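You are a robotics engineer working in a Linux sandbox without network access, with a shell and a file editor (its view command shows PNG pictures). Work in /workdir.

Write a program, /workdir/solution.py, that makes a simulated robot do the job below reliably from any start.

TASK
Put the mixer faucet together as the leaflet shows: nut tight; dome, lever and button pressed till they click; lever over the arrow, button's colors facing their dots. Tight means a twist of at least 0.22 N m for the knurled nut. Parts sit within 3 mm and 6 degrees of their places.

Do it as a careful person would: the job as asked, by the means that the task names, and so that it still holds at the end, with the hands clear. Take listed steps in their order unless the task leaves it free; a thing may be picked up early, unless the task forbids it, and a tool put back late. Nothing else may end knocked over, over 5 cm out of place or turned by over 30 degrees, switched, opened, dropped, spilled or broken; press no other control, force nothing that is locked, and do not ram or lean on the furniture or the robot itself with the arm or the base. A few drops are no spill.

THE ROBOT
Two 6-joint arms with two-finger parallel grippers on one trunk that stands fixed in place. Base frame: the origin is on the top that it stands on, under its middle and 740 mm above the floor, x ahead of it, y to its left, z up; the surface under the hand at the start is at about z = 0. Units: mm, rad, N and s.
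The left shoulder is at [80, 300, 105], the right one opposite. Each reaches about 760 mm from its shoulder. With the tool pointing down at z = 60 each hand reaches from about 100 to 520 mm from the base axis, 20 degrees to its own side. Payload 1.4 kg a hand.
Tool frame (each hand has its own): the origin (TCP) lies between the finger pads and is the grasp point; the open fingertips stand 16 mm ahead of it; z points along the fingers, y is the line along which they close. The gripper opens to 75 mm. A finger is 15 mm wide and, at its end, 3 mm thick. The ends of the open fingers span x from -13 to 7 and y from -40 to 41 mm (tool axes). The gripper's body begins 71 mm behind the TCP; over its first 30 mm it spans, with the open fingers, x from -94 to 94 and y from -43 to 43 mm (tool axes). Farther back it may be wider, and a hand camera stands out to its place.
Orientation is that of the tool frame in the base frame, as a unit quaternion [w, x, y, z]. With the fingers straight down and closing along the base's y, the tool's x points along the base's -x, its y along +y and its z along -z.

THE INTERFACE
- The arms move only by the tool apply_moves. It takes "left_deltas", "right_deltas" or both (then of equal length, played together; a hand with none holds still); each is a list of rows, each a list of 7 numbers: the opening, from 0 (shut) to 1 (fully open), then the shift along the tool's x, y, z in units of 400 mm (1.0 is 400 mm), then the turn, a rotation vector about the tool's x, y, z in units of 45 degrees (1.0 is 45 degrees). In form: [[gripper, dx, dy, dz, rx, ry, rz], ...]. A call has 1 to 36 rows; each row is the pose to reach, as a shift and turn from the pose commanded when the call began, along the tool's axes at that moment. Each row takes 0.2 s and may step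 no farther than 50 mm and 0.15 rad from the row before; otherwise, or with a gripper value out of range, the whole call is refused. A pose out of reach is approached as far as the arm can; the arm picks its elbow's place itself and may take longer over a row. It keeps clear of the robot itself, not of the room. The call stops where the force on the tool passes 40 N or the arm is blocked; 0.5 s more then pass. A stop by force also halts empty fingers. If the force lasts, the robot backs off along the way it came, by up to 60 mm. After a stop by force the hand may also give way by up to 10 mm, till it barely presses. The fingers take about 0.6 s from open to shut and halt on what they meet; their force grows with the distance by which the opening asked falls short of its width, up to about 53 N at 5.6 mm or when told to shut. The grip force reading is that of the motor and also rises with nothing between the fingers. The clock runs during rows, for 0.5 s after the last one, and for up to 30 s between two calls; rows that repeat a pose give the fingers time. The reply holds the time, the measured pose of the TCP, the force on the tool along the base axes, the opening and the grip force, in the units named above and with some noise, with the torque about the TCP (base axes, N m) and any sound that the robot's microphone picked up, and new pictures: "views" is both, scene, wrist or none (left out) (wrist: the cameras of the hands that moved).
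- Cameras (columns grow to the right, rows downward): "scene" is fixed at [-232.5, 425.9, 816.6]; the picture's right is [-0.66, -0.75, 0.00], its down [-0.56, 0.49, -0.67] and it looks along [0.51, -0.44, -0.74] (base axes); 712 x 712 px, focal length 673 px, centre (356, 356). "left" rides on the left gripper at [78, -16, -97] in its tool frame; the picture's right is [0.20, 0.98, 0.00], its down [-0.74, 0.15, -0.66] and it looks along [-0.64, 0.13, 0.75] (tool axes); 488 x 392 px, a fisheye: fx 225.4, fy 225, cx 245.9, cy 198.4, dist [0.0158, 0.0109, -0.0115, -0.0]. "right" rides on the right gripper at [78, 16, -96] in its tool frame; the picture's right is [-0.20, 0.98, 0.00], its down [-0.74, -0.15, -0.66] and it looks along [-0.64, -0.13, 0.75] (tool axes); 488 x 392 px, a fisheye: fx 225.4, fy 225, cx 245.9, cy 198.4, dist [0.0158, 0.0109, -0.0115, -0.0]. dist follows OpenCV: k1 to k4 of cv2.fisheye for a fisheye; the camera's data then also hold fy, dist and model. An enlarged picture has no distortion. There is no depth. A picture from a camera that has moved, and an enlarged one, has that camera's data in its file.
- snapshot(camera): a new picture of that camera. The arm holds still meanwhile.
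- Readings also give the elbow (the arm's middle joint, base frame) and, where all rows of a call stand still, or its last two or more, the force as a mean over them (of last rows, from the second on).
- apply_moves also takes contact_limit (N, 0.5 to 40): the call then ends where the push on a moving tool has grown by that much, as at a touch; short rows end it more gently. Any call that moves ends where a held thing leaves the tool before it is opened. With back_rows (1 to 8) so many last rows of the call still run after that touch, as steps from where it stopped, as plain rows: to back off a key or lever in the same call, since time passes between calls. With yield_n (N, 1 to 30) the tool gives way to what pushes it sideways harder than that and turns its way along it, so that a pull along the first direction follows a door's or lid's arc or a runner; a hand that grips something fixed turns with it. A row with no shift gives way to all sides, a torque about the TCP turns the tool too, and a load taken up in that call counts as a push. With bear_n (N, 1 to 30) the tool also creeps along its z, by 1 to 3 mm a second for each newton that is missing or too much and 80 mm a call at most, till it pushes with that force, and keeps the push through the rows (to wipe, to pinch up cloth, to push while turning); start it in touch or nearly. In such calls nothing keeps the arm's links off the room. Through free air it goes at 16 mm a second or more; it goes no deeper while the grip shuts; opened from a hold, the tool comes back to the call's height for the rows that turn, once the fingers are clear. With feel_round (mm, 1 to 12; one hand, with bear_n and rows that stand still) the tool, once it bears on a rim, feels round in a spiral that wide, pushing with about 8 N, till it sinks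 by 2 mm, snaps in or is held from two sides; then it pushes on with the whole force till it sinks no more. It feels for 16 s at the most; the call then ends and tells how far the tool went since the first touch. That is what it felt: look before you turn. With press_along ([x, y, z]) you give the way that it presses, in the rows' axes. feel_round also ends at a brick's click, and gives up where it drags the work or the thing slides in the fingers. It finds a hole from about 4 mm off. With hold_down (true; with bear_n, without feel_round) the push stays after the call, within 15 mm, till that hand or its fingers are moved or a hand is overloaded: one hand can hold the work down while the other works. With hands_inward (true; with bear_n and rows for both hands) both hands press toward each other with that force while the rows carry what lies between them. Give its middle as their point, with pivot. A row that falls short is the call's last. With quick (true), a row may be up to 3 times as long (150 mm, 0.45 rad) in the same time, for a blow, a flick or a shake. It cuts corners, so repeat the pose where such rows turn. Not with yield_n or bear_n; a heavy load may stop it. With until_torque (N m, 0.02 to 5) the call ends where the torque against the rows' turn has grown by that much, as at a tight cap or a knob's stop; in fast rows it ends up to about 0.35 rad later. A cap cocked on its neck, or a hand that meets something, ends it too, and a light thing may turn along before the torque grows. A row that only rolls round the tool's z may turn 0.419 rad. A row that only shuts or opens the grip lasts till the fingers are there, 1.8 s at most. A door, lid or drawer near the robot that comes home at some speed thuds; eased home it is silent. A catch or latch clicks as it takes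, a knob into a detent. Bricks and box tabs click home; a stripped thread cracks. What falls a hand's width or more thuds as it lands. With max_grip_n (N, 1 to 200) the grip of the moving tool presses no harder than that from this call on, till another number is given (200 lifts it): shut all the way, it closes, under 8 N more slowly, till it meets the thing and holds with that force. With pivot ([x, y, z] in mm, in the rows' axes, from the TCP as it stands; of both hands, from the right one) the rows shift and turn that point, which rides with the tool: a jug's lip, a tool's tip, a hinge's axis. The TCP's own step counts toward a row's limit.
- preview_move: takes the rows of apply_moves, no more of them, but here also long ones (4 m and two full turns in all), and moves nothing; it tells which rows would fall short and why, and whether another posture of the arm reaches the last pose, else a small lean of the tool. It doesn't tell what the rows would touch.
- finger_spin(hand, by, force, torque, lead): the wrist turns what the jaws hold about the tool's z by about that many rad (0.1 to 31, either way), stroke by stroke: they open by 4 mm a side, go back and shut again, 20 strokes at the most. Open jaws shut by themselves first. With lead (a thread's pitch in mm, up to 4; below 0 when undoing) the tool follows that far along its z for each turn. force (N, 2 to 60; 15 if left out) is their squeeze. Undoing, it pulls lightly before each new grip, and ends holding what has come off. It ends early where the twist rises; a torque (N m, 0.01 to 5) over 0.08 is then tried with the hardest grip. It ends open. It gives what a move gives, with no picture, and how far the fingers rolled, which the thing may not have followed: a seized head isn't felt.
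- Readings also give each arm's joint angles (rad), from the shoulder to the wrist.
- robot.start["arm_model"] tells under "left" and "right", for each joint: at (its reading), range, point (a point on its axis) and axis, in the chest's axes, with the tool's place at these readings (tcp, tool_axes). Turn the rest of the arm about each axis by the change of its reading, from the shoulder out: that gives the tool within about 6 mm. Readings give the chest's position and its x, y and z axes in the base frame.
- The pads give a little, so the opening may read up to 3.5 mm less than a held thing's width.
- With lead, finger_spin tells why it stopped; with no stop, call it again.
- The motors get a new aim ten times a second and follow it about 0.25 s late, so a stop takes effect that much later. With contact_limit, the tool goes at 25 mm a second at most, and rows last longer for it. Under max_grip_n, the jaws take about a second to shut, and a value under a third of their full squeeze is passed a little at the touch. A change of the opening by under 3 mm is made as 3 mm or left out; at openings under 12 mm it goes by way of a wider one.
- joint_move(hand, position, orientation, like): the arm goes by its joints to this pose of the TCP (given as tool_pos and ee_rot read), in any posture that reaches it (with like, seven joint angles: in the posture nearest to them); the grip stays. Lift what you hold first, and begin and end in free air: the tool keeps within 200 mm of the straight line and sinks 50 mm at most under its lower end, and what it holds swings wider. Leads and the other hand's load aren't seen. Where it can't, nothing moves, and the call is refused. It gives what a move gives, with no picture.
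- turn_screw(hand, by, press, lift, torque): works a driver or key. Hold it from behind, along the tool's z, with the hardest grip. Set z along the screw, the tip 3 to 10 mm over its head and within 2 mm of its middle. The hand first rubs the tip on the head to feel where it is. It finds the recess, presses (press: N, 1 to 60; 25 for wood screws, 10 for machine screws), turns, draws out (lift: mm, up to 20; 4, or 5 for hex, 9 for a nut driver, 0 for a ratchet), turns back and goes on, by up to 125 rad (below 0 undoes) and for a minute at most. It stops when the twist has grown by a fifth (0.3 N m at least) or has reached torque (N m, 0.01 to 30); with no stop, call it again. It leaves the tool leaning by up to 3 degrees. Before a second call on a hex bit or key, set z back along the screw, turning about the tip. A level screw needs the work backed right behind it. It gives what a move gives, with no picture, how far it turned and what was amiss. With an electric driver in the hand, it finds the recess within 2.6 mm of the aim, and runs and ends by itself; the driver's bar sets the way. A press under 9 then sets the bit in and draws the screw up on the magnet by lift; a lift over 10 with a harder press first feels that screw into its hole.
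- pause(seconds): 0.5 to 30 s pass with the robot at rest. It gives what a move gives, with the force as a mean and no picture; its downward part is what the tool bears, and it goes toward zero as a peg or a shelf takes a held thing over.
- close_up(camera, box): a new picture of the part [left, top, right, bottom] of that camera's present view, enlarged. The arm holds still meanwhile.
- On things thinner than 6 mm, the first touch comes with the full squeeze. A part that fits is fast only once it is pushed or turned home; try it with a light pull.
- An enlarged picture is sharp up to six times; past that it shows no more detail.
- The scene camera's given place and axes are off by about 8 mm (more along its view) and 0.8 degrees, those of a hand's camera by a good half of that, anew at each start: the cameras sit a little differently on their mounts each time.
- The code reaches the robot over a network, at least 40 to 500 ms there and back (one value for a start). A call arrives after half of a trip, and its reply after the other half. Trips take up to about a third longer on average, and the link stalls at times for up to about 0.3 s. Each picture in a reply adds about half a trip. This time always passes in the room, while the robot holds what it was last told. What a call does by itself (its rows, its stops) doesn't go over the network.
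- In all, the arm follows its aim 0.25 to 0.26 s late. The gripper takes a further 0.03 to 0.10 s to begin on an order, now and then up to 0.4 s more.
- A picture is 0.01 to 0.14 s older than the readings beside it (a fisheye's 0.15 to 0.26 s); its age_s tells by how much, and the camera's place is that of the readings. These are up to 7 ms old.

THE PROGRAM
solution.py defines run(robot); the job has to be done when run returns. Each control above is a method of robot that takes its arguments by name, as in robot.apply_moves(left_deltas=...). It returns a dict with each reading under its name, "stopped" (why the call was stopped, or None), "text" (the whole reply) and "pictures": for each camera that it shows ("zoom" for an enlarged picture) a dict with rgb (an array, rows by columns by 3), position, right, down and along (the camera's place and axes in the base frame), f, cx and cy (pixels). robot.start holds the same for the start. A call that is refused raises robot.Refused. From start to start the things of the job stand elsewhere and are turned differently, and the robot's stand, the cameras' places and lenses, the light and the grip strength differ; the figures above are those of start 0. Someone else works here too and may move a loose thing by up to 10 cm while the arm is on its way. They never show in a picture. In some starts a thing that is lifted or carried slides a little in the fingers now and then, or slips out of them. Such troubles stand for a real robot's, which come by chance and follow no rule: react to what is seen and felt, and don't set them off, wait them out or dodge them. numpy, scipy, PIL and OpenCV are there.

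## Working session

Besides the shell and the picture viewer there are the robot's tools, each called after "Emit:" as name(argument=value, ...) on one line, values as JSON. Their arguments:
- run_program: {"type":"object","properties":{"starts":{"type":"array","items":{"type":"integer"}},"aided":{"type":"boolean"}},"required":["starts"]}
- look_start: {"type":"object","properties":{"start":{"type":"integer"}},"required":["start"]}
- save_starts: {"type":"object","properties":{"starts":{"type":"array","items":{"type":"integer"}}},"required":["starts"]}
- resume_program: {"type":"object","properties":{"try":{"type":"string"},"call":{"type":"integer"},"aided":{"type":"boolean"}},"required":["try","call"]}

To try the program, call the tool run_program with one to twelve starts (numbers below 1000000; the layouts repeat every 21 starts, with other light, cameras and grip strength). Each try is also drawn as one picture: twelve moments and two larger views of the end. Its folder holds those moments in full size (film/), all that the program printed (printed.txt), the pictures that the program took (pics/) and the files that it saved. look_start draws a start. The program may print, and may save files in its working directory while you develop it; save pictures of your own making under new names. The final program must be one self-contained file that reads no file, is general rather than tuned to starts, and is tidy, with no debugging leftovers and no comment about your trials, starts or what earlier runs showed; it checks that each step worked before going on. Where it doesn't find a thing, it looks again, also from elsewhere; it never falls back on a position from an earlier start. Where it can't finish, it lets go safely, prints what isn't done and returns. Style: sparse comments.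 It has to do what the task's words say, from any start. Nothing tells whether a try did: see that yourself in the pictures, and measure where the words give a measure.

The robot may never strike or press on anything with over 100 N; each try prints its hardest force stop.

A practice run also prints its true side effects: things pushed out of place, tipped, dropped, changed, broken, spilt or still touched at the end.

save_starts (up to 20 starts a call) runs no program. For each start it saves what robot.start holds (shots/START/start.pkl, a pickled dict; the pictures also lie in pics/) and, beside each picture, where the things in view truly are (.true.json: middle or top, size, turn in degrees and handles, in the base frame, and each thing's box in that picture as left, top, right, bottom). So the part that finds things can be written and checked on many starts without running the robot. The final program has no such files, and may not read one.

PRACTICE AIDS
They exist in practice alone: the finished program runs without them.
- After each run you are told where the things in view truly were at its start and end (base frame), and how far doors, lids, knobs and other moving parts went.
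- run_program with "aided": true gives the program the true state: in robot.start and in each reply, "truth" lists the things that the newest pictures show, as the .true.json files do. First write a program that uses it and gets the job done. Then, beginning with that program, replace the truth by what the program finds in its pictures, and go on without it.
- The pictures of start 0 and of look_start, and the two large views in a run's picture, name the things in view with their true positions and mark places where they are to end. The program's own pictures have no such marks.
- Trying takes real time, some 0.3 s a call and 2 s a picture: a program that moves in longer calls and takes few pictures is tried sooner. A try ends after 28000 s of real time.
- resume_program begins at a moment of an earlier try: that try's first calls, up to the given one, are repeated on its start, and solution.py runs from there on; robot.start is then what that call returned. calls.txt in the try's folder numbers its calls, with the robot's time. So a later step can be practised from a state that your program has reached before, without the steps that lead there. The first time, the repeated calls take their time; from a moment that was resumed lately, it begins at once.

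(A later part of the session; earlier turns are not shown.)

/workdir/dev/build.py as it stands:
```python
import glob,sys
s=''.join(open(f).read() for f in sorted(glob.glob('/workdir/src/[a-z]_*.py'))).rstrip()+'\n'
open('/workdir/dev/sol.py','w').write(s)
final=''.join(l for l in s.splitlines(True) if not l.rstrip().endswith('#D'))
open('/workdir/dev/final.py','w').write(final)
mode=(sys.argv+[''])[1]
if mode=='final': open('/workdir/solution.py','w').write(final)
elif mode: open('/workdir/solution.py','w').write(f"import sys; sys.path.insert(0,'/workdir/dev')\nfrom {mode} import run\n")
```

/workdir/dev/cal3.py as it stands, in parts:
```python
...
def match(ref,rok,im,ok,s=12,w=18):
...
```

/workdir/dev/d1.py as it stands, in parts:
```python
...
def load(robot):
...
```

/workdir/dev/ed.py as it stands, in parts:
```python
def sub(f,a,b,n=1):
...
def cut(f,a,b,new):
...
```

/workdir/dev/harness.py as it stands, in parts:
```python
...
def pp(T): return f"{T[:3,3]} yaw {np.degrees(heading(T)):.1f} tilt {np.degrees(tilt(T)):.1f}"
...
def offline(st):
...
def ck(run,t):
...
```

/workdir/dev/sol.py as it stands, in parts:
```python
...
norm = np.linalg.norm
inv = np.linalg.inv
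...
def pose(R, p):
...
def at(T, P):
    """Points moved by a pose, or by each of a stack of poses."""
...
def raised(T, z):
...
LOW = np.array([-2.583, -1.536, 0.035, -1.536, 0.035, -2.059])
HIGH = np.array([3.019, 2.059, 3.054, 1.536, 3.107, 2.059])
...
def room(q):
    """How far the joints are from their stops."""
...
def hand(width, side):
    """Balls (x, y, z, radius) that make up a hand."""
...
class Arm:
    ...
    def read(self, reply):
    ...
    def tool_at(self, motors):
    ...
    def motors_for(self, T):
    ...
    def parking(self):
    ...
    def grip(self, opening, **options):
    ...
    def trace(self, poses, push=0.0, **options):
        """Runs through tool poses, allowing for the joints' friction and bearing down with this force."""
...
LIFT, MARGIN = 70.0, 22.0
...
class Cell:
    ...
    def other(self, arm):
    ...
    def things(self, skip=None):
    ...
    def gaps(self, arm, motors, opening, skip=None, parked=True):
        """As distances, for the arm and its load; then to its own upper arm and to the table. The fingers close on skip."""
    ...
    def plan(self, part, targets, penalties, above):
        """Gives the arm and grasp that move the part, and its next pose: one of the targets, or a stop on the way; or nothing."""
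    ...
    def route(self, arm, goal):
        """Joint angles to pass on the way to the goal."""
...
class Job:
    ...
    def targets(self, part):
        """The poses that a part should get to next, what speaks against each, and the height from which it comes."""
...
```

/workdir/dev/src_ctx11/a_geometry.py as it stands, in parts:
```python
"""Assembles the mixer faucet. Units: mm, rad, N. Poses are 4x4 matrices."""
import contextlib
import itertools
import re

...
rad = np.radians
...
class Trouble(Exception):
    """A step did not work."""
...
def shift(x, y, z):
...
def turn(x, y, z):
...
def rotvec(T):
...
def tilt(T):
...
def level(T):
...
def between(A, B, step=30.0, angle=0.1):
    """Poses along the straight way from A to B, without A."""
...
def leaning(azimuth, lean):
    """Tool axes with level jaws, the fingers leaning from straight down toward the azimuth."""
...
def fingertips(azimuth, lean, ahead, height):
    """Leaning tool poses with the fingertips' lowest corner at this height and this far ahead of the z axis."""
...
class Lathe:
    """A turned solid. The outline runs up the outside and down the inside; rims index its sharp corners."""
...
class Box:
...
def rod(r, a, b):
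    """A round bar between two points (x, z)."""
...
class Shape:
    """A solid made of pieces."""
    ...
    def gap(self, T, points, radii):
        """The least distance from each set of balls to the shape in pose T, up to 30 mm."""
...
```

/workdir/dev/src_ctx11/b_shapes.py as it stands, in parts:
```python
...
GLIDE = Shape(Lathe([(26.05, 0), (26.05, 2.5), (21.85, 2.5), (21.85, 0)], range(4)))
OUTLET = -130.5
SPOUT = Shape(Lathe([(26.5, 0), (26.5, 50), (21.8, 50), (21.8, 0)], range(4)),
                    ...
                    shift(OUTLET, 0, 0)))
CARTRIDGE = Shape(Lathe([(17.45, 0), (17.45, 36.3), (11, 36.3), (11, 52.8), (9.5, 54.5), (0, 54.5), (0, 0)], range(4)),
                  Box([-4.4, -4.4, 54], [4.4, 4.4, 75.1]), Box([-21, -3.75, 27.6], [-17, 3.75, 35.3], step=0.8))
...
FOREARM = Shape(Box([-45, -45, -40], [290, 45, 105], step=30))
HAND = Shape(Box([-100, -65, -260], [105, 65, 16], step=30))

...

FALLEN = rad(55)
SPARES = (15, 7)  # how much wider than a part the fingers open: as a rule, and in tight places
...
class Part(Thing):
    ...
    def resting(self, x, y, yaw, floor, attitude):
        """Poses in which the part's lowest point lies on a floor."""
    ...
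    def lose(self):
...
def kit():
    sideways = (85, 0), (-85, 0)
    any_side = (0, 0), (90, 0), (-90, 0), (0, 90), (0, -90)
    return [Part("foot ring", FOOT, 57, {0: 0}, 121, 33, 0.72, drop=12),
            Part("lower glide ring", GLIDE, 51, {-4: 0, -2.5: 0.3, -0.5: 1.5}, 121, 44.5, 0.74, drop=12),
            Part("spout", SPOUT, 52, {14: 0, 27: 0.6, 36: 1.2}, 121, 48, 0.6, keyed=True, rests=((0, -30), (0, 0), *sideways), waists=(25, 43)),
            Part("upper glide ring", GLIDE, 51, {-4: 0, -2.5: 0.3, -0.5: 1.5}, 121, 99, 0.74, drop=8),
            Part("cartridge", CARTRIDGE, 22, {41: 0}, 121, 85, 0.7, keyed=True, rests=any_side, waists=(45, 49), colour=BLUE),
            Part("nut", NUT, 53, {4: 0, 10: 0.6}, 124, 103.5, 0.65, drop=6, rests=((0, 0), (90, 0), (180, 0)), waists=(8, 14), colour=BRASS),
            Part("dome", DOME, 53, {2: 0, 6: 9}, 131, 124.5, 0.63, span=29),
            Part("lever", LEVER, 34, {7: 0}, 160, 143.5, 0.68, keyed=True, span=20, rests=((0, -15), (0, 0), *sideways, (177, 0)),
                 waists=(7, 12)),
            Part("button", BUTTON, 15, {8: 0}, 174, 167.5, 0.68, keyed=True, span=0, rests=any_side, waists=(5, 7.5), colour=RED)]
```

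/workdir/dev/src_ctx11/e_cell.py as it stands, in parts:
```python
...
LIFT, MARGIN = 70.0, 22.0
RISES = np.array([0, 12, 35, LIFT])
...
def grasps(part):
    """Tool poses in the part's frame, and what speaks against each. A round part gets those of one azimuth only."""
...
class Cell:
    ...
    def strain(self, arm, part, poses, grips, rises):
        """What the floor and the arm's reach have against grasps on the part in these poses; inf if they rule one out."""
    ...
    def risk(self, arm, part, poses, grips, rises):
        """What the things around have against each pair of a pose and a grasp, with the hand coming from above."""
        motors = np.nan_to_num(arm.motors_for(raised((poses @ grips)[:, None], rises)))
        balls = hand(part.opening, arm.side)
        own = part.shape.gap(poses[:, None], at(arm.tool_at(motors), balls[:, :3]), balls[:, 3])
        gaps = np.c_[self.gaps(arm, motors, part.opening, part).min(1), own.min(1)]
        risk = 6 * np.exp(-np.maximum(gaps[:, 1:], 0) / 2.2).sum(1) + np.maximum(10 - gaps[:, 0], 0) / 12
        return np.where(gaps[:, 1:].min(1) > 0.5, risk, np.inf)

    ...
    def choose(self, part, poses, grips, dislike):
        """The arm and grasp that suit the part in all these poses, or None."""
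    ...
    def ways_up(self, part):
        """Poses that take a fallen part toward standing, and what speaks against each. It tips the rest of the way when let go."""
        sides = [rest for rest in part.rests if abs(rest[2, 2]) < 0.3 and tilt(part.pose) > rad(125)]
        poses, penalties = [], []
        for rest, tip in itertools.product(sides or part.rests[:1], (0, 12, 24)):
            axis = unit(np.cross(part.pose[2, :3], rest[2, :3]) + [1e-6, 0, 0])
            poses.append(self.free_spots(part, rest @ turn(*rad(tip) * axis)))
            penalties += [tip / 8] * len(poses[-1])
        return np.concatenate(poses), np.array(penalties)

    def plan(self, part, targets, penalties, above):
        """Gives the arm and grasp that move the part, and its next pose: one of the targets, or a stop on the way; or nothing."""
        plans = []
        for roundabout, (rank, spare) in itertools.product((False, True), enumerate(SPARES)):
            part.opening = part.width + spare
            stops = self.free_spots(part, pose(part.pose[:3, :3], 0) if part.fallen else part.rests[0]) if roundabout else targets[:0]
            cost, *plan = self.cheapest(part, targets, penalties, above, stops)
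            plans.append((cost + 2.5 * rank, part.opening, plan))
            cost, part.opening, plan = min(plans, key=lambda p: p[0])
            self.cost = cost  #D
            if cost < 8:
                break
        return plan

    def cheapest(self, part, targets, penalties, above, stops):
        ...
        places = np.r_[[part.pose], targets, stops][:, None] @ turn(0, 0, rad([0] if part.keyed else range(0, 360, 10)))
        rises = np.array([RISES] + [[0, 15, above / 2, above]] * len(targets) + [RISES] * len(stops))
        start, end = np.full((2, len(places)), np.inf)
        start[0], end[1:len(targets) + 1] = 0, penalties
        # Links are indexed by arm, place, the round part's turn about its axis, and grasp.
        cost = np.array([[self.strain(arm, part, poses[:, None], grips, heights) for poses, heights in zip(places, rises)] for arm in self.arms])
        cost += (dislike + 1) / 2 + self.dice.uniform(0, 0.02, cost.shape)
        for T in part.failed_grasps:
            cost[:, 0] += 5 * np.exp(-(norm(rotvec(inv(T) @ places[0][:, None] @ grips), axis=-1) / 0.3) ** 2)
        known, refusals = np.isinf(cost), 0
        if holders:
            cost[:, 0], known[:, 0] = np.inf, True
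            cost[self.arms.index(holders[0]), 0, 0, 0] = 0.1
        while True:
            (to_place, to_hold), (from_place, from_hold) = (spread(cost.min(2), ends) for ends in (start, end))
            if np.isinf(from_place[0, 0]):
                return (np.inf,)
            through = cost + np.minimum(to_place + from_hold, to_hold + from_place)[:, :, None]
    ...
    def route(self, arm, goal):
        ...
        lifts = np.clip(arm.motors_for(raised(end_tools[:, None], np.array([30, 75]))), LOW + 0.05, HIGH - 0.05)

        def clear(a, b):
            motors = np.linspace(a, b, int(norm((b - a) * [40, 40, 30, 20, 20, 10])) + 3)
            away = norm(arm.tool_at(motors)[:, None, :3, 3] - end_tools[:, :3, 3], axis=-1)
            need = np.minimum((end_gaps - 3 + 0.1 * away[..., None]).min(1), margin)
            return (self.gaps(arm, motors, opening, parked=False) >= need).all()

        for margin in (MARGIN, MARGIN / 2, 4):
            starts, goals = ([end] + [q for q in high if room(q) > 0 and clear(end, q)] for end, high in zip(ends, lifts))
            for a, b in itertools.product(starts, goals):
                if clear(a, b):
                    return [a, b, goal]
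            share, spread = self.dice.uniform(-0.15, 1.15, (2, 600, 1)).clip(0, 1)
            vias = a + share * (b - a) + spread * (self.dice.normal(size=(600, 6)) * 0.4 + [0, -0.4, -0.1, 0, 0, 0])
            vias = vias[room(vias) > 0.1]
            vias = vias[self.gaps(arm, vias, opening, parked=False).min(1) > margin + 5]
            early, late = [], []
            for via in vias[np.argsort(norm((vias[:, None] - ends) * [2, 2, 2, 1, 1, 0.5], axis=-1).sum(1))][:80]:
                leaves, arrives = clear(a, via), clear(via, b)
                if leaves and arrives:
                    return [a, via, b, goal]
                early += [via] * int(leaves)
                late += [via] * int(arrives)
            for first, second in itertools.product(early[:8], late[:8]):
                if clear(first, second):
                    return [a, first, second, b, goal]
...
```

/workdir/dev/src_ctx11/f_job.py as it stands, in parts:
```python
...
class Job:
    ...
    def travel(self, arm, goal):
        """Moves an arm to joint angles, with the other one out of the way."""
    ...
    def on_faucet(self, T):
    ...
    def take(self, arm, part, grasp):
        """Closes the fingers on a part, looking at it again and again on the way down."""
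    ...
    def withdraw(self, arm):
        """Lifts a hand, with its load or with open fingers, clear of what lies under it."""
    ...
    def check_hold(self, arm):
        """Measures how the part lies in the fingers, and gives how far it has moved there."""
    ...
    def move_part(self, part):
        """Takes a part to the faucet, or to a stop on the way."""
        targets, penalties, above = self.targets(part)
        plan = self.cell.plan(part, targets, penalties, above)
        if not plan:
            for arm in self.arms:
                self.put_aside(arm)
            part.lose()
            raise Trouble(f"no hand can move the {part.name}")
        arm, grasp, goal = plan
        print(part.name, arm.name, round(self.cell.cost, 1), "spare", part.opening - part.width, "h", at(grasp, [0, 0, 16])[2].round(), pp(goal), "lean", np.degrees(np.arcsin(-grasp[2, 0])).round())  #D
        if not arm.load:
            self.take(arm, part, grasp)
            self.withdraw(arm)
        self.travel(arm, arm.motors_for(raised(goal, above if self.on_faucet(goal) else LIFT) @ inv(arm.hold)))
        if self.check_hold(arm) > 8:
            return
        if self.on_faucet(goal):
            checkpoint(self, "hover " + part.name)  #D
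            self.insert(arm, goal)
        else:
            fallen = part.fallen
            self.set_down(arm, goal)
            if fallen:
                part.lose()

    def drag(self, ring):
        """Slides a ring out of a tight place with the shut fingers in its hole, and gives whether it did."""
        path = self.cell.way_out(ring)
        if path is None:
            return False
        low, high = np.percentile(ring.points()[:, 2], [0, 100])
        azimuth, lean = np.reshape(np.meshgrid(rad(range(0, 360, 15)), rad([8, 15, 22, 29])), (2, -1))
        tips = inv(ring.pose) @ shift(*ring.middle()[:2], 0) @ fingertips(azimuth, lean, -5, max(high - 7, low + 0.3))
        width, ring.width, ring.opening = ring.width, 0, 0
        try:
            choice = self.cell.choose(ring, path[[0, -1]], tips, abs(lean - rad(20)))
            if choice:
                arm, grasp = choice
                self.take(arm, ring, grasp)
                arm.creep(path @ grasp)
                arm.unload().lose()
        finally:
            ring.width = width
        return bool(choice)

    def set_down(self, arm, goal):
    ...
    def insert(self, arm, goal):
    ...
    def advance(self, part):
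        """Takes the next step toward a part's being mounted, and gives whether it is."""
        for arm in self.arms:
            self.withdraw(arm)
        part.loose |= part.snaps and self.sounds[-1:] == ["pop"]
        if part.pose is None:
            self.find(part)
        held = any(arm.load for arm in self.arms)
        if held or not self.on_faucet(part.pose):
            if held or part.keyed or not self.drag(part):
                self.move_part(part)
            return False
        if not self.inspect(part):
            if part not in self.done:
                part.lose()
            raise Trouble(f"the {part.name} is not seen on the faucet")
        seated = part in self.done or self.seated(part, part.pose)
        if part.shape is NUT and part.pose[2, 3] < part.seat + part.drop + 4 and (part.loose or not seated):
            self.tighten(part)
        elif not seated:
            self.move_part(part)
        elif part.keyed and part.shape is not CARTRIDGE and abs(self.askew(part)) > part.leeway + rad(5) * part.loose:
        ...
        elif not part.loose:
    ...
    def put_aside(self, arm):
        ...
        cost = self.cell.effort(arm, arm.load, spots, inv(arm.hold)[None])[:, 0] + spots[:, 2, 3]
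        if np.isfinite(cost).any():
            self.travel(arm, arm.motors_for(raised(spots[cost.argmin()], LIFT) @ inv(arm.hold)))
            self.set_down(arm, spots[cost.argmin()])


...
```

```bash
cd /workdir; grep -n -A12 "spout left 16.7" runs/044_start70/log.txt | cut -c1-200; grep -n "find #" runs/044_start70/log.txt | tail -3
```

```text
123:spout left 16.7 spare 15 h 48.0 [-125.     -0.     27.86] yaw -17.7 tilt 91.7 lean 40.0
124-  pre #40 spout: [147.33 405.06  26.71] yaw 22.1 tilt 90.7 score 0.75
125-  pre #41 spout: [147.66 405.35  26.87] yaw 22.1 tilt 90.6 score 0.77
126-  pre #42 spout: [147.71 405.33  26.77] yaw 22.1 tilt 90.2 score 0.82
127-  grasp miss [-0.58 -0.81 -3.15] width 52.4 [-0.5  0.3  0.5]
128-spout: the left arm finds no way
129-spout left 15.8 spare 15 h 48.0 [-125.      0.     26.67] yaw -17.9 tilt 90.2 lean 40.0
130-spout: the left arm finds no way
131-spout left 15.9 spare 15 h 48.0 [-125.      0.     26.67] yaw -17.9 tilt 90.2 lean 40.0
132-spout: the left arm finds no way
133-spout left 15.8 spare 15 h 48.0 [-125.      0.     26.67] yaw -17.9 tilt 90.2 lean 40.0
134-spout: the left arm finds no way
135-spout left 15.8 spare 15 h 48.0 [-125.      0.     26.67] yaw -17.9 tilt 90.2 lean 40.0
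110:  find #34 spout: [185.74 402.33   5.2 ] yaw 32.8 tilt 4.5 score 0.23
112:  find #35 spout: [140.21 377.01  16.74] yaw 52.2 tilt 31.1 score 0.32
122:  find #39 spout: [145.54 407.69  26.24] yaw 22.3 tilt 91.7 score 0.70
```

```bash
cd /workdir/dev; cat > k5.py <<'E'
from harness import *
job=ck('044_start70','603.2'); part=job.parts[2]; cell=job.cell
d=pickle.load(open('/workdir/runs/044_start70/v_042.pkl','rb')); part.pose=d[3]
arm,g,goal=cell.plan(part,*job.targets(part)); print(cell.cost,pp(goal),at(g,[0,0,16]),np.degrees(np.arcsin(-g[2,0])))
arm.motors=arm.aim=arm.motors_for(raised(part.pose@g,60)); arm.load=part; arm.hold=inv(g); arm.opening=0; arm.width=52
o=cell.other(arm); o.motors=o.aim=o.parking()
q=arm.motors_for(raised(goal,LIFT)@inv(arm.hold)); print(arm.motors,q,room(arm.motors),room(q))
print([t.name for t in cell.things()])
for m in np.linspace(arm.motors,q,12): print(cell.gaps(arm,m[None],52,parked=False)[0].round(), arm.tool_at(m)[:3,3].round())
for k in range(3):
    t=time.time()
    try: print(np.array(cell.route(arm,q)))
    except Trouble as e: print(e)
    print(time.time()-t)
E
python3 k5.py
```

```text
16.26009211738327 [-125.      0.     26.67] yaw -17.9 tilt 90.2 [-1.32 -3.62 47.6 ] 39.99999999999999
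[-0.16  0.62  1.26  1.27  0.68 -1.14] [ 1.09  0.38  1.61  0.54  0.83 -0.34] 0.2630039060436462 0.79626440045306
['block', 'tray', 'tray', 'foot ring', 'lower glide ring', 'upper glide ring', 'cartridge', 'nut', 'dome', 'lever', 'button']
[ 10.  30.  30.  30.  30.  30.  30.  30.  30.  30.  30.  30.  30.  30.  30.  30.  30.  30. 810.  30.  63.] [163. 373.  93.]
[-24.  30.  30.  30.  30.  30.  30.  30.  30.  30.  30.  30.  30.  30.  30.  30.  30.  30. 772.  30.  62.] [160. 327.  92.]
[-33.  30.  30.  30.  30.  30.  30.  30.  30.  30.  30.  30.  30.  30.  30.  30.  30.  30. 734.  30.  62.] [152. 282.  91.]
[-22.  30.  30.  30.  30.  30.  30.  30.  26.  30.  30.  30.  30.  30.  30.  30.  30.  30. 697.  30.  62.] [138. 237.  91.]
[ -9.  30.  30.  30.  30.  30.  30.  30.  30.  30.  30.  30.  30.  30.  30.  30.  30.  30. 661.  30.  62.] [120. 193.  91.]
[  9.  30.  30.  30.  30.  30.  30.  27.  30.  30.  30.  30.  30.  30.  30.  30.  30.  30. 627.  30.  63.] [ 97. 150.  92.]
[ 30.  30.  30.  30.  30.  30.  30.  28.  30.  30.  30.  30.  30.  30.  30.  30.  30.  30. 596.  30.  64.] [ 69. 110.  92.]
[ 30.  30.  30.  30.  30.  30.  30.  28.  30.  30.  30.  30.  30.  30.  30.  30.  30.  30. 567.  30.  65.] [36. 73. 94.]
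[ 30.  30.  30.  30.  30.  30.  30.   3.  30.  30.  19.  15.  30.  30.  30.  30.  30.  30. 541.  30.  66.] [-1. 40. 95.]
[ 30.  30.  30.  30.  30.  30.  30.  -4.  30.  30.  26.  22.  30.  30.  30.  30.  30.  30. 520.  30.  68.] [-42.  10.  97.]
[ 30.  30.  30.  30.  30.  30.  30.   6.  30.  30.  30.  30.  30.  30.  30.  30.  30.  30. 503.  30.  70.] [-86. -14. 100.]
[ 30.  30.  30.  30.  30.  30.  30.  30.  30.  30.  30.  30.  30.  30.  30.  30.  30.  30. 482.  30.  72.] [-134.  -34.  103.]
the left arm finds no way
7.293472528457642
the left arm finds no way
6.990333080291748
the left arm finds no way
6.825180768966675
```

```bash
cd /workdir/dev; cat > k6.py <<'E'
exec(open('k5.py').read().split("print([t.name")[0])
self=cell; goal=q; opening=52
ends=np.array([arm.motors,goal]); end_gaps,end_tools=self.gaps(arm,ends,opening,parked=False),arm.tool_at(ends)
lifts=np.clip(arm.motors_for(raised(end_tools[:,None],np.array([30,75]))),LOW+.05,HIGH-.05); print(lifts)
def clear(a,b,v=0):
    motors=np.linspace(a,b,int(norm((b-a)*[40,40,30,20,20,10]))+3)
    away=norm(arm.tool_at(motors)[:,None,:3,3]-end_tools[:,:3,3],axis=-1)
    need=np.minimum((end_gaps-3+.1*away[...,None]).min(1),margin)
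    d=self.gaps(arm,motors,opening,parked=False)-need
    return np.flatnonzero((d<0).any(0)).tolist()
margin=4
print([[clear(e,l) for l in ls] for e,ls in zip(ends,lifts)])
a,b=lifts[:,-1]
share,spread=self.dice.uniform(-.15,1.15,(2,600,1)).clip(0,1)
vias=a+share*(b-a)+spread*(self.dice.normal(size=(600,6))*.4+[0,-.4,-.1,0,0,0]); vias=vias[room(vias)>.1]
vias=vias[self.gaps(arm,vias,opening,parked=False).min(1)>margin+5]; print(len(vias))
for via in vias[np.argsort(norm((vias[:,None]-ends)*[2,2,2,1,1,.5],axis=-1).sum(1))][:80:4]: print(arm.tool_at(via)[:3,3].round(),clear(a,via),clear(via,b))
E
python3 k6.py
```

```text
16.26009211738327 [-125.      0.     26.67] yaw -17.9 tilt 90.2 [-1.32 -3.62 47.6 ] 39.99999999999999
[-0.16  0.62  1.26  1.27  0.68 -1.14] [ 1.09  0.38  1.61  0.54  0.83 -0.34] 0.2630039060436462 0.79626440045306
[[[-0.16  0.62  1.14  1.39  0.68 -1.14]
  [-0.16  0.66  0.9   1.49  0.68 -1.14]]

 [[ 1.09  0.37  1.52  0.66  0.83 -0.34]
  [ 1.09  0.37  1.33  0.84  0.83 -0.34]]]
[[[], []], [[], []]]
379
[ 28. 103. 172.] [0] []
[136. 211. 169.] [0] []
[-24.   7. 167.] [0] []
[ 72.  99. 149.] [0] []
[-43.  12. 224.] [0] []
[ 47.  71. 171.] [0] []
[ 34.  59. 172.] [0] []
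[ 59.  84. 171.] [0] []
[ 62. 107. 194.] [0] []
[  7.  38. 172.] [0] []
[ -2.  88. 138.] [0] []
[ 85. 245. 197.] [0] []
[ 73. 160. 185.] [0] []
[-21.  23. 176.] [0] []
[110.  95. 165.] [0] []
[-44.   8. 175.] [0] []
[-32.  11. 174.] [0] []
[113. 152. 169.] [0] []
[116. 156. 169.] [0] []
[106. 148. 190.] [0] []
```

```bash
cd /workdir/dev; cat > /tmp/e.py <<'E'
import sys; sys.path.insert(0,'/workdir/dev')
from ed import *
cut('src/b_shapes.py' if 'OUTLET = ' in open('/workdir/src/b_shapes.py').read() else 'src/a_geometry.py','OUTLET = -130.5','CARTRIDGE = Shape','''OUTLET = -131.5
SPOUT = Shape(Lathe([(26.4, 0), (26.4, 49.8), (22.1, 49.8), (22.1, 0)], range(4)), rod(9.4, (-28, 20.2), (-121, 94.5)),
              Lathe([(10.8, 70), (10.8, 78), (12.3, 78), (12.3, 102), (8.3, 106), (0, 106), (0, 70)], [0, 2, 3, 4], shift(OUTLET, 0, 0)))
''')
sub('src/b_shapes.py','121, 48, 0.6, keyed','121, 48, 0.52, keyed')
sub('src/e_cell.py','''        own = part.shape.gap(poses[:, None], at(arm.tool_at(motors), balls[:, :3]), balls[:, 3])
''','''        way_down = raised((poses @ grips)[:, None], np.array([0, 6, 12, 19, 27, 36, 50, LIFT]))
        own = part.shape.gap(poses[:, None], at(way_down, balls[:, :3]), balls[:, 3])
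''')
sub('src/e_cell.py','''            cost[:, 0] += 5 * np.exp(-(norm(rotvec(inv(T) @ places[0][:, None] @ grips), axis=-1) / 0.3) ** 2)
''','''            cost += 5 * np.exp(-(((places[:, :, None] @ grips - T) / [0.42, 0.42, 0.42, 150]) ** 2).sum((-1, -2)))
''')
sub('src/e_cell.py','for margin in (MARGIN, MARGIN / 2, 4):','for margin, tries in ((MARGIN, 80), (MARGIN / 2, 160), (4, 600)):')
sub('src/e_cell.py','axis=-1).sum(1))][:80]:','axis=-1).sum(1))][:tries]:')
sub('src/f_job.py','''        self.travel(arm, arm.motors_for(raised(goal, above if self.on_faucet(goal) else LIFT) @ inv(arm.hold)))
''','''        part.failed_grasps.append(goal @ inv(arm.hold))
        self.travel(arm, arm.motors_for(raised(goal, above if self.on_faucet(goal) else LIFT) @ inv(arm.hold)))
        part.failed_grasps.pop()
''')
sub('src/f_job.py','''        if np.isfinite(cost).any():
            self.travel(arm, arm.motors_for(raised(spots[cost.argmin()], LIFT) @ inv(arm.hold)))
            self.set_down(arm, spots[cost.argmin()])
''','''        for i in np.argsort(cost)[:48:8]:
            if arm.load and np.isfinite(cost[i]):
                with contextlib.suppress(Trouble):
                    self.travel(arm, arm.motors_for(raised(spots[i], LIFT) @ inv(arm.hold)))
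                    self.set_down(arm, spots[i])
''')
E
python3 /tmp/e.py; python3 build.py; python3 k5.py | tail -16; python3 k4.py | head -1
cat > k7.py <<'E'
from harness import *
job=offline(3); cell=job.cell; part=job.parts[6]; part.waists=(4,); part.pose=part.resting(-100,150,0,0,turn(np.pi,0,0))
G,_=grasps(part); leans=np.degrees(np.arctan2(-G[:,2,0],G[:,2,2]))
print(leans.round())
giver=job.arms[0]; taker=job.arms[1]; giver.load=part
for g,l in zip(G,leans):
    if abs(l)>50 or abs(l)<10: continue
    giver.hold=inv(g)
    x,y,z,roll,pitch,yaw=cell.dice.uniform([-100,-150,150,-.6,-.6,-np.pi],[120,200,350,.6,.6,np.pi],(40000,6)).T
    poses=shift(x,y,z)@turn(roll,pitch,0)@turn(0,0,yaw)
    m=giver.motors_for(poses@g); ok=room(m)>.1; n1=ok.sum(); ok[ok]=cell.gaps(giver,m[ok],53).min(1)>15
    P=poses[ok]; 
    lean=rad(np.array([-13,-6,1,8,15,22,29])); T=(turn(0,0,np.array([1,-1])*np.pi/2)[:,None]@fingertips(0,lean,8*lean-6.5*np.sign(lean),2)).reshape(-1,4,4)
    if not len(P): print(l,n1,0); continue
    c=cell.strain(taker,part,P[:,None],T,RISES)+3*tilt(P)[:,None]
    i,j=np.unravel_index(c.argmin(),c.shape)
    print(round(l),n1,ok.sum(),np.isfinite(c).any(1).sum(),c.min().round(2),pp(P[i]),j,m[ok][i],(P[i]@T[j])[:3,1])
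E
python3 k7.py
```

```text
[ 30.  30.  30.  30.  30.  30.  30.  30.  30.  30.  30.  30.  30.  30.  30.  30.  30.  30. 482.  30.  72.] [-134.  -34.  103.]
[[-0.16  0.66  0.9   1.49  0.68 -1.14]
 [-0.09  0.35  1.45  1.27  0.6  -0.82]
 [ 1.09  0.37  1.33  0.84  0.83 -0.34]
 [ 1.09  0.38  1.62  0.54  0.83 -0.34]]
10.073487520217896
[[-0.16  0.66  0.9   1.49  0.68 -1.14]
 [-0.13  0.41  0.96  1.24  0.68 -1.1 ]
 [ 1.09  0.37  1.33  0.84  0.83 -0.34]
 [ 1.09  0.38  1.62  0.54  0.83 -0.34]]
13.454538583755493
[[-0.16  0.66  0.9   1.49  0.68 -1.14]
 [-0.19  0.46  1.15  1.39  0.63 -1.16]
 [ 1.09  0.37  1.33  0.84  0.83 -0.34]
 [ 1.09  0.38  1.62  0.54  0.83 -0.34]]
11.030707836151123
[131.57 417.07  13.74] yaw 49.9 tilt 30.4
[  -0.   -8.  -16.  -24.  -32.  -40.  -48.  -56.  -64.  -72.  -80.  -88.  -96. -104. -112. -120. -128. -136. -144. -152. -160. -168. -176.  176.  168.  160.  152.  144.  136.  128.  120.
  112.  104.   96.   88.   80.   72.   64.   56.   48.   40.   32.   24.   16.    8.]
-16.000000000000036 0 0
-24 2 1 0 inf [ 115.92 -130.26  348.04] yaw -152.8 tilt 45.5 0 [ 1.06  0.93  1.14 -1.22  2.15  1.82] [ 0.86  0.44 -0.27]
-32 3 1 0 inf [  68.66 -138.08  306.14] yaw -160.9 tilt 40.3 0 [ 1.18  0.98  1.24 -1.4   2.3   1.88] [ 0.9   0.31 -0.29]
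-40 3 2 0 inf [  79.56 -111.96  305.91] yaw -152.5 tilt 43.1 0 [ 1.21  0.93  1.22 -1.34  2.61  1.82] [ 0.83  0.43 -0.35]
-48 11 5 0 inf [  95.01 -106.8   287.56] yaw -148.3 tilt 42.6 0 [ 1.21  1.06  1.03 -1.39  2.75  1.65] [ 0.82  0.5  -0.28]
48 2720 2409 422 1.61 [ 99.43 -76.89 283.66] yaw -57.9 tilt 28.8 6 [ 0.83  0.58  1.77 -1.4   1.1  -0.27] [-0.53  0.84  0.12]
40 1554 1400 169 1.82 [-71.84 147.85 319.43] yaw -39.5 tilt 33.6 6 [ 0.89 -0.55  2.88 -1.43  1.29 -0.53] [-0.77  0.63  0.09]
32 690 643 23 2.12 [  96.91 -147.51  339.1 ] yaw -57.8 tilt 39.1 6 [ 0.87  0.97  1.04 -1.38  0.92 -0.27] [-0.53  0.84  0.06]
24 228 214 4 2.79 [-89.45 157.41 323.54] yaw -34.5 tilt 33.2 6 [ 1.05 -0.71  2.9  -1.28  1.55 -0.46] [-0.75  0.52  0.41]
16 57 55 0 inf [ 58.63 -75.44 349.29] yaw -73.8 tilt 44.1 0 [ 0.99  0.34  1.82 -1.15  1.6   0.24] [-0.21  0.72  0.66]
```

```bash
cd /workdir/dev; cat > /tmp/e.py <<'E'
import sys; sys.path.insert(0,'/workdir/dev')
from ed import *
sub('src/b_shapes.py','''121, 33, 0.72, drop=12),''','''121, 33, 0.72, drop=12, rests=either_way, waists=(1,)),''')
sub('src/b_shapes.py','''rests=((0, 0), (90, 0), (180, 0)), waists=(8, 14)''','''rests=(*either_way, (90, 0)), waists=(8, 14)''')
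sub('src/b_shapes.py','''0.63, span=29),''','''0.63, span=29, rests=either_way, waists=(4,)),''')
sub('src/b_shapes.py','''    sideways = (85, 0), (-85, 0)
''','''    sideways, either_way = ((85, 0), (-85, 0)), ((0, 0), (180, 0))
''')
sub('src/b_shapes.py','HAND = Shape(Box([-100, -65, -260], [105, 65, 16], step=30))','HAND = Shape(Box([-100, -65, -260], [105, 65, 30], step=30))')
sub('src/e_cell.py','''    def plan(self, part, targets''','''    def meeting(self, giver):
        """Joint angles at which an arm holds its round load out to the other, and the other's grasp, crosswise to its own."""
        part, taker, own = giver.load, self.other(giver), inv(giver.hold)
        x, y, z, azimuth, lean, side = self.dice.uniform([-100, -150, 200, -1.5, 0.4, -1], [100, 150, 330, 1.5, 1.5, 1], (20000, 6)).T
        grips = fingertips(np.arctan2(own[1, 1], own[0, 1]) + np.pi * (side > 0), rad(15), -4.4, min(part.grips))
        tools = shift(x, y, z) @ leaning(taker.azimuth([0, 0]) + azimuth, lean)
        gives = giver.motors_for((tools @ inv(grips) @ own)[:, None] @ shift(0, 0, [0, -50]))
        takes = taker.motors_for(raised(tools[:, None], RISES[[0, -1]]))
        slack = np.minimum(room(gives), room(takes)).min(1)
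        for i in np.argsort(-slack)[:min(np.count_nonzero(slack > 0.1), 300)]:
            if all(np.delete(self.gaps(arm, q[i], 75), [4, 5, 6], 1).min() > MARGIN for arm, q in ((giver, gives), (taker, takes))):
                return gives[i, 0], grips[i]
        raise Trouble("the hands cannot meet")

    def plan(self, part, targets''')
sub('src/f_job.py','''    def drag(self, ring):''','''    def hand_over(self, part):
        """Rights a round part that lies upside down: one hand takes it by its foot and holds it out to the other."""
        if not any(arm.load for arm in self.arms):
            grips = (turn(0, 0, rad(range(0, 360, 15)))[:, None] @ grasps(part)[0]).reshape(-1, 4, 4)
            choice = self.cell.choose(part, part.pose[None], grips, 3 * (1 - grips[:, 2, 2]))
            if not choice:
                part.lose()
                raise Trouble(f"no hand can turn the {part.name} over")
            self.take(choice[0], part, choice[1])
            self.withdraw(choice[0])
        giver, taker = sorted(self.arms, key=lambda arm: not arm.load)
        self.check_hold(giver)
        motors, grasp = self.cell.meeting(giver)
        self.travel(giver, motors)
        offered = copy.copy(part)
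        offered.pose = giver.carried
        self.take(taker, offered, grasp)
        giver.load, taker.load, part.pose = None, part, level(part.pose)
        giver.grip(part.opening)
        giver.trace(between(giver.tool, giver.tool @ shift(0, 0, -50), 15))

    def drag(self, ring):''')
sub('src/a_geometry.py','import contextlib\n','import contextlib\nimport copy\n')
sub('src/f_job.py','''            if held or part.keyed or not self.drag(part):
''','''            if not part.keyed and tilt(part.pose) > INVERTED:
                self.hand_over(part)
            elif held or part.keyed or not self.drag(part):
''')
sub('src/b_shapes.py','FALLEN = rad(55)','FALLEN, INVERTED = rad(55), rad(125)')
sub('src/e_cell.py','tilt(part.pose) > rad(125)','tilt(part.pose) > INVERTED')
E
python3 /tmp/e.py; python3 build.py
cat > k7.py <<'E'
from harness import *
job=offline(3); cell=job.cell; part=job.parts[6]; part.pose=part.resting(-100,150,0,0,turn(np.pi,0,0))
G,_=grasps(part); leans=np.degrees(np.arctan2(-G[:,2,0],G[:,2,2]))
for giver in job.arms:
  taker=cell.other(giver); giver.load=part; taker.load=None
  for g,l in zip(G,leans):
    if abs(l)>42 or l%16>1: continue
    giver.hold=inv(g); t=time.time()
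    try: m,g2=cell.meeting(giver)
    except Trouble as e: print(l,e); continue
    P=giver.tool_at(m)@giver.hold; mt=taker.motors_for(raised(P@g2,RISES))
    A=hand(53,giver.side); B=hand(68,taker.side); a=at(giver.tool_at(m),A[:,:3]); b=at(taker.tool_at(mt),B[:,:3])
    d=(norm(a[None,:,None]-b[:,None],axis=-1)-A[:,3][:,None]-B[:,3]).min((1,2))
    print(round(l),pp(P),m,mt[0],room(m).round(2),d,round(time.time()-t,1))
E
python3 k7.py
```

```text
(no output)
```

```bash
cd /workdir/dev; sed -i 's/l%16>1/round(l)%16/' k7.py; sed -i 's/^G,_=grasps(part);/G,_=grasps(part); print(len(G),part.waists);/' k7.py; python3 k7.py
```

```text
45 (4,)
0 [-14.99 113.82 322.18] yaw 12.0 tilt 69.0 [ 0.75 -0.32  2.64 -1.21  1.   -1.32] [ 0.42 -0.11  1.69  0.43  0.24 -0.45] 0.32 [25.93 22.03 23.49 44.08] 0.6
-16 [-72.39  81.75 304.39] yaw -168.7 tilt 70.8 [ 0.86 -0.32  2.68 -1.13  1.37  1.74] [ 0.39 -0.4   2.03  0.28  0.21 -0.35] 0.32 [29.4  25.56 26.05 44.66] 0.6
-32 [-63.71  49.31 302.94] yaw -178.4 tilt 66.2 [ 1.02 -0.15  2.62 -1.27  1.64  1.78] [ 0.3  -0.47  1.97  0.58  0.31 -0.51] 0.27 [30.25 26.84 27.63 46.15] 0.6
32 [ -4.95 -28.24 323.62] yaw -30.6 tilt 70.5 [ 0.95  0.07  2.17 -1.03  1.03 -1.21] [ 0.02 -0.71  2.14  0.27  0.55 -0.13] 0.5 [18.24 10.56 10.56 35.25] 0.6
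16 [-47.36  92.09 323.78] yaw -10.3 tilt 69.7 [ 0.85 -0.38  2.62 -1.1   1.01 -1.24] [ 0.53 -0.54  2.07  0.16  0.71 -0.11] 0.43 [21.82 15.63 17.62 40.59] 0.6
0 [-88.66 119.6  321.17] yaw 164.4 tilt 70.2 [ 0.7  -0.37  2.65 -1.14  1.01  1.8 ] [ 0.51 -0.35  1.93  0.32  0.25 -0.34] 0.26 [25.9  21.82 22.98 43.66] 0.6
-16 [-99.11 109.22 314.96] yaw -16.7 tilt 69.4 [ 0.87 -0.55  2.79 -1.14  0.92 -1.39] [ 0.56 -0.35  1.94  0.31  0.29 -0.34] 0.26 [29.45 25.81 26.47 44.94] 0.6
-32 [ 41.84 111.99 322.39] yaw 171.6 tilt 70.5 [ 0.6  -0.19  2.48 -1.03  1.34  1.82] [ 0.36  0.02  1.61  0.27  0.22 -0.34] 0.23 [30.26 26.33 26.83 45.12] 0.7
32 [ 44.78 129.54 316.08] yaw 9.1 tilt 70.7 [ 0.77 -0.22  2.46 -1.    1.21 -1.28] [ 0.37 -0.21  1.91 -0.    0.53 -0.13] 0.54 [18.25 10.52 10.48 35.17] 0.6
16 [ 39.9   82.04 284.56] yaw -9.2 tilt 70.5 [ 0.66 -0.22  2.68 -1.27  1.14 -1.32] [ 0.44  0.05  1.75  0.02  0.29 -0.27] 0.27 [21.83 15.49 17.22 40.21] 0.5
```

```bash
cd /workdir/dev; python3 - <<'E' > /tmp/views.txt
import glob,re
for d in sorted(glob.glob('/workdir/runs/04[34]_*')):
    seen=set()
    for l in open(d+'/log.txt'):
        m=re.match(r'  find #(\d+) (foot ring|dome|spout):.*score ([\d.]+)',l)
        if m and float(m[3])>.5 and m[2] not in seen: seen.add(m[2]); print(f"{d.split('/')[-1]}/v_{int(m[1]):03}")
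E
wc -l /tmp/views.txt; (head -32 /tmp/views.txt | xargs python3 w20.py > /tmp/o1.txt 2>&1 &) ; tail -n +33 /tmp/views.txt | xargs python3 w20.py > /tmp/o2.txt 2>&1; sleep 20; cat /tmp/o1.txt /tmp/o2.txt | sort -k2,2 | cut -c5-150
```

```text
61 /tmp/views.txt
start51/v_009 dome 0.62 0 -> False [(0.62, 0, 0), (0.32, 17, 173)] 4
start53/v_009 dome 0.63 0 -> False [(0.62, 0, 0), (0.37, 20, 150)] 3
start54/v_008 dome 0.7 1 -> 1 [(0.71, 0, 1), (0.44, 18, 174)] 3
start55/v_014 dome 0.71 0 -> 0 [(0.71, 0, 0), (0.43, 22, 179)] 3
start57/v_007 dome 0.71 0 -> 1 [(0.71, 0, 1)] 3
start58/v_007 dome 0.7 0 -> 0 [(0.69, 0, 0)] 2
start59/v_007 dome 0.72 0 -> 0 [(0.72, 0, 0)] 2
start60/v_011 dome 0.73 0 -> 0 [(0.72, 0, 0)] 2
start63/v_009 dome 0.74 1 -> 0 [(0.73, 0, 0)] 2
start64/v_007 dome 0.72 0 -> 0 [(0.71, 0, 0)] 2
start65/v_007 dome 0.76 0 -> 0 [(0.75, 0, 0)] 2
start66/v_010 dome 0.69 0 -> 0 [(0.67, 0, 0)] 3
start67/v_006 dome 0.69 0 -> 0 [(0.69, 0, 0)] 3
start68/v_007 dome 0.7 0 -> 0 [(0.7, 0, 0)] 2
start69/v_027 dome 0.7 0 -> 0 [(0.7, 0, 0), (0.44, 15, 174)] 3
start70/v_008 dome 0.76 0 -> 0 [(0.75, 0, 0)] 2
start71/v_007 dome 0.71 0 -> 0 [(0.71, 0, 0)] 2
start73/v_007 dome 0.75 0 -> 0 [(0.75, 0, 0)] 2
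start74/v_007 dome 0.71 0 -> 0 [(0.71, 0, 0)] 2
start77/v_011 dome 0.73 0 -> 0 [(0.72, 0, 0)] 2
start51/v_000 foot ring 0.6 0 -> False [] 4
start53/v_000 foot ring 0.87 0 -> 0 [(0.87, 0, 0)] 3
start54/v_000 foot ring 0.82 0 -> 0 [(0.83, 0, 0)] 3
start55/v_000 foot ring 0.88 0 -> 0 [(0.87, 0, 0)] 3
start57/v_000 foot ring 0.81 0 -> 0 [(0.81, 0, 0)] 3
start58/v_000 foot ring 0.81 0 -> 0 [(0.82, 0, 0), (0.61, 8, 179)] 3
start59/v_000 foot ring 0.83 0 -> 0 [(0.84, 0, 0)] 3
start60/v_001 foot ring 0.63 0 -> False [] 7
start63/v_000 foot ring 0.83 0 -> 0 [(0.82, 0, 0)] 4
start64/v_000 foot ring 0.89 0 -> 0 [(0.89, 0, 0)] 4
start65/v_000 foot ring 0.87 0 -> 0 [(0.87, 0, 0)] 4
start66/v_000 foot ring 0.83 0 -> 0 [(0.82, 0, 0), (0.65, 9, 179)] 3
start67/v_000 foot ring 0.84 0 -> 0 [(0.83, 0, 0), (0.65, 10, 179)] 3
start68/v_000 foot ring 0.83 0 -> 0 [(0.83, 0, 0)] 3
start69/v_000 foot ring 0.9 0 -> 0 [(0.89, 0, 0), (0.62, 9, 179)] 3
start70/v_000 foot ring 0.83 0 -> 0 [(0.83, 0, 0)] 4
start71/v_000 foot ring 0.82 0 -> 0 [(0.81, 0, 0)] 3
start73/v_000 foot ring 0.81 0 -> 0 [(0.8, 0, 0)] 4
start74/v_000 foot ring 0.8 0 -> 0 [(0.81, 0, 0)] 3
start77/v_000 foot ring 0.82 0 -> 0 [(0.82, 0, 0)] 3
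start82/v_000 foot ring 0.89 0 -> 0 [(0.89, 0, 0)] 3
start51/v_005 spout 0.7 32 -> 32 [(0.72, 0, 32)] 4
start53/v_003 spout 0.76 0 -> 0 [(0.78, 0, 0), (0.39, 18, 27), (0.34, 29, 86), (0.34, 227, 85)] 7
start54/v_002 spout 0.69 0 -> 0 [(0.73, 0, 0)] 3
start55/v_003 spout 0.76 0 -> 0 [(0.76, 0, 0)] 3
start57/v_002 spout 0.74 0 -> 0 [(0.75, 2, 0)] 3
start58/v_002 spout 0.71 0 -> 0 [(0.75, 0, 0)] 2
start59/v_002 spout 0.7 27 -> 27 [(0.72, 1, 27)] 3
start60/v_006 spout 0.72 0 -> 0 [(0.73, 0, 0)] 3
start63/v_003 spout 0.71 1 -> 0 [(0.76, 0, 0)] 3
start64/v_002 spout 0.72 0 -> 0 [(0.72, 0, 0)] 3
start65/v_002 spout 0.71 30 -> 30 [(0.76, 1, 30)] 3
start66/v_002 spout 0.71 33 -> 31 [(0.69, 0, 31), (0.37, 280, 34)] 5
start67/v_002 spout 0.74 1 -> 0 [(0.76, 0, 0)] 3
start68/v_002 spout 0.7 0 -> 0 [(0.73, 1, 0)] 3
start69/v_006 spout 0.58 81 -> 79 [(0.69, 7, 79), (0.35, 16, 67), (0.41, 12, 56), (0.35, 116, 5)] 5
start70/v_003 spout 0.77 30 -> 29 [(0.79, 0, 29)] 3
start71/v_002 spout 0.64 1 -> 0 [(0.75, 6, 0)] 3
start73/v_002 spout 0.71 31 -> 32 [(0.74, 1, 32), (0.42, 41, 91), (0.41, 26, 89)] 4
start74/v_002 spout 0.73 0 -> 0 [(0.75, 0, 0)] 3
start77/v_006 spout 0.66 30 -> 30 [(0.68, 0, 30)] 3
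ruth foot ring
ruth foot ring
ruth foot ring
```

```bash
cd /workdir; grep -h "find #.* dome\|err dome" runs/043_start51/log.txt runs/043_start53/log.txt; sed -i 's/121, 48, 0.52, keyed/121, 48, 0.56, keyed/' src/b_shapes.py; cd dev; python3 build.py full; grep -n "CKPT" ../runs/044_start66/log.txt | tail -4; grep -n -A14 "done nut" ../runs/044_start66/log.txt | cut -c1-160; python3 w20.py 044_start66/v_055 044_start66/v_056 044_start66/v_057 044_start66/v_058
```

```text
  find #9 dome: [  47.1  -374.5     2.81] yaw -106.9 tilt 0.3 score 0.62
  find #10 dome: [  47.54 -373.89    2.77] yaw -118.4 tilt 0.7 score 0.66
  err dome              [ 0.43 -0.87 -1.23] yaw -0.0 tilt 1.0 0.0
  find #9 dome: [  53.28 -424.4     1.49] yaw -46.2 tilt 0.5 score 0.63
  find #10 dome: [-138.92 -366.91    7.87] yaw 108.0 tilt 5.7 score 0.26
  find #11 dome: [  52.89 -424.54    2.01] yaw -58.0 tilt 0.5 score 0.69
  err dome              [-1.18 -0.51 -1.99] yaw -0.0 tilt 0.0 0.0
  find #68 dome: [  52.91 -369.37    2.36] yaw -104.6 tilt 0.7 score 0.75
167:== CKPT call 301 t=793.7 real=1419 wait=663 pics=83 rss=377 hover cartridge
182:== CKPT call 320 t=831.8 real=1469 wait=701 pics=87 rss=377 done cartridge
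191:== CKPT call 339 t=867.3 real=1514 wait=730 pics=91 rss=377 hover nut
217:== CKPT call 407 t=1097.7 real=1818 wait=1024 pics=97 rss=377 done nut
217:== CKPT call 407 t=1097.7 real=1818 wait=1024 pics=97 rss=377 done nut
218-dome right 6.8 spare 15 h 5.0 [ -0.   -0.  124.5] yaw 30.0 tilt 0.0 lean 29.0
219-  pre #55 dome: [  58.92 -376.79    4.03] yaw -34.7 tilt 0.7 score 0.69
220-  pre #56 dome: [  58.68 -376.45    3.85] yaw -34.7 tilt 0.4 score 0.73
221-  pre #57 dome: [  58.96 -376.41    4.1 ] yaw -34.7 tilt 0.1 score 0.83
222-  grasp miss [-0.35  0.07 -0.05] width 52.4 [-1.3  0.2  1.3]
223-   [424] stopped in row 6 (right hand): the held thing left the tool; the commanded pose is now the measured one
224-dome: the dome slipped out
225-   weigh 0.41 [0.5] [4.08 4.49 4.58] [ 4.59 -4.97 -7.16]
226-  find #58 dome: [   1.94 -333.11   11.18] yaw 9.4 tilt 13.3 score 0.56
227-   weigh 0.35 [0.34, 0.18] [ 0.34 -0.99 -0.46] [-2.37  0.15  0.  ]
228-  seat #59 dome: [  0.04   0.09 123.85] yaw -24.3 tilt 0.3 score 0.35
229-   weigh 0.33 [0.34, 0.24] [-0.02  0.09  0.43] [ 0.93 -0.68  0.01]
230-  seat #60 dome: [  0.07   0.17 124.12] yaw -24.3 tilt 0.6 score 0.33
231-   weigh 0.36 [0.37, 0.36] [0.04 0.04 0.04] [ 0.12 -0.17 -0.  ]
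044_start66/v_055 dome 0.69 0 -> 0 [(0.72, 0, 0)] 3
044_start66/v_056 dome 0.73 0 -> 0 [(0.74, 0, 0)] 2
044_start66/v_057 dome 0.83 0 -> 0 [(0.77, 0, 0)] 2
044_start66/v_058 dome 0.56 13 -> 179 [(0.76, 11, 179)] 2
```

Emit:
resume_program(try="044_start66", call=407, aided=true)

```text
start 66: the program ran to its end; ended at 1572 s after 251 calls; force stops 0; side effects: none; picture: runs/045_start66/film.png
truly, at the start (base frame, mm): foot ring middle [247.0, 360.0, 6.0], turned -166.0 degrees; glide ring middle [261.0, 237.0, 15.0], turned -94.0 degrees; glide ring middle [254.0, 149.0, 15.0], turned -94.0 degrees; swivel spout middle [374.0, 232.0, 31.0], turned 155.0 degrees; valve cartridge middle [321.0, -295.0, 42.0], turned 83.0 degrees; knurled nut middle [339.0, -394.0, 18.0], turned -177.0 degrees; dome cover middle [373.0, -489.0, 13.0], turned -123.0 degrees; faucet lever middle [278.0, -451.0, 19.0], turned 0.0 degrees; hot and cold button middle [226.0, -447.0, 7.0], turned 46.0 degrees; parts tray middle [296.0, 146.0, 37.0], turned -94.0 degrees; parts tray middle [320.0, -398.0, 11.0], turned -90.0 degrees; leaflet middle [560.0, -61.0, 133.0], turned -89.0 degrees; faucet block middle [315.0, -113.0, 61.0], turned -90.0 degrees
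truly, at the end (base frame, mm): foot ring middle [315.0, -113.0, 38.0], turned 149.0 degrees; glide ring middle [314.0, -114.0, 101.0], turned -149.0 degrees; glide ring middle [315.0, -113.0, 46.0], turned -151.0 degrees; swivel spout middle [255.0, -114.0, 100.0], turned -89.0 degrees; knurled nut middle [315.0, -113.0, 118.0], turned -152.0 degrees; dome cover middle [315.0, -113.0, 134.0], turned -115.0 degrees; faucet lever middle [278.0, -112.0, 159.0], turned -91.0 degrees; hot and cold button middle [316.0, -113.0, 174.0], turned -88.0 degrees; parts tray middle [320.0, -398.0, 11.0], turned -90.0 degrees; parts tray middle [295.0, 147.0, 37.0], turned -94.0 degrees; faucet block middle [315.0, -113.0, 61.0], turned -90.0 degrees
```

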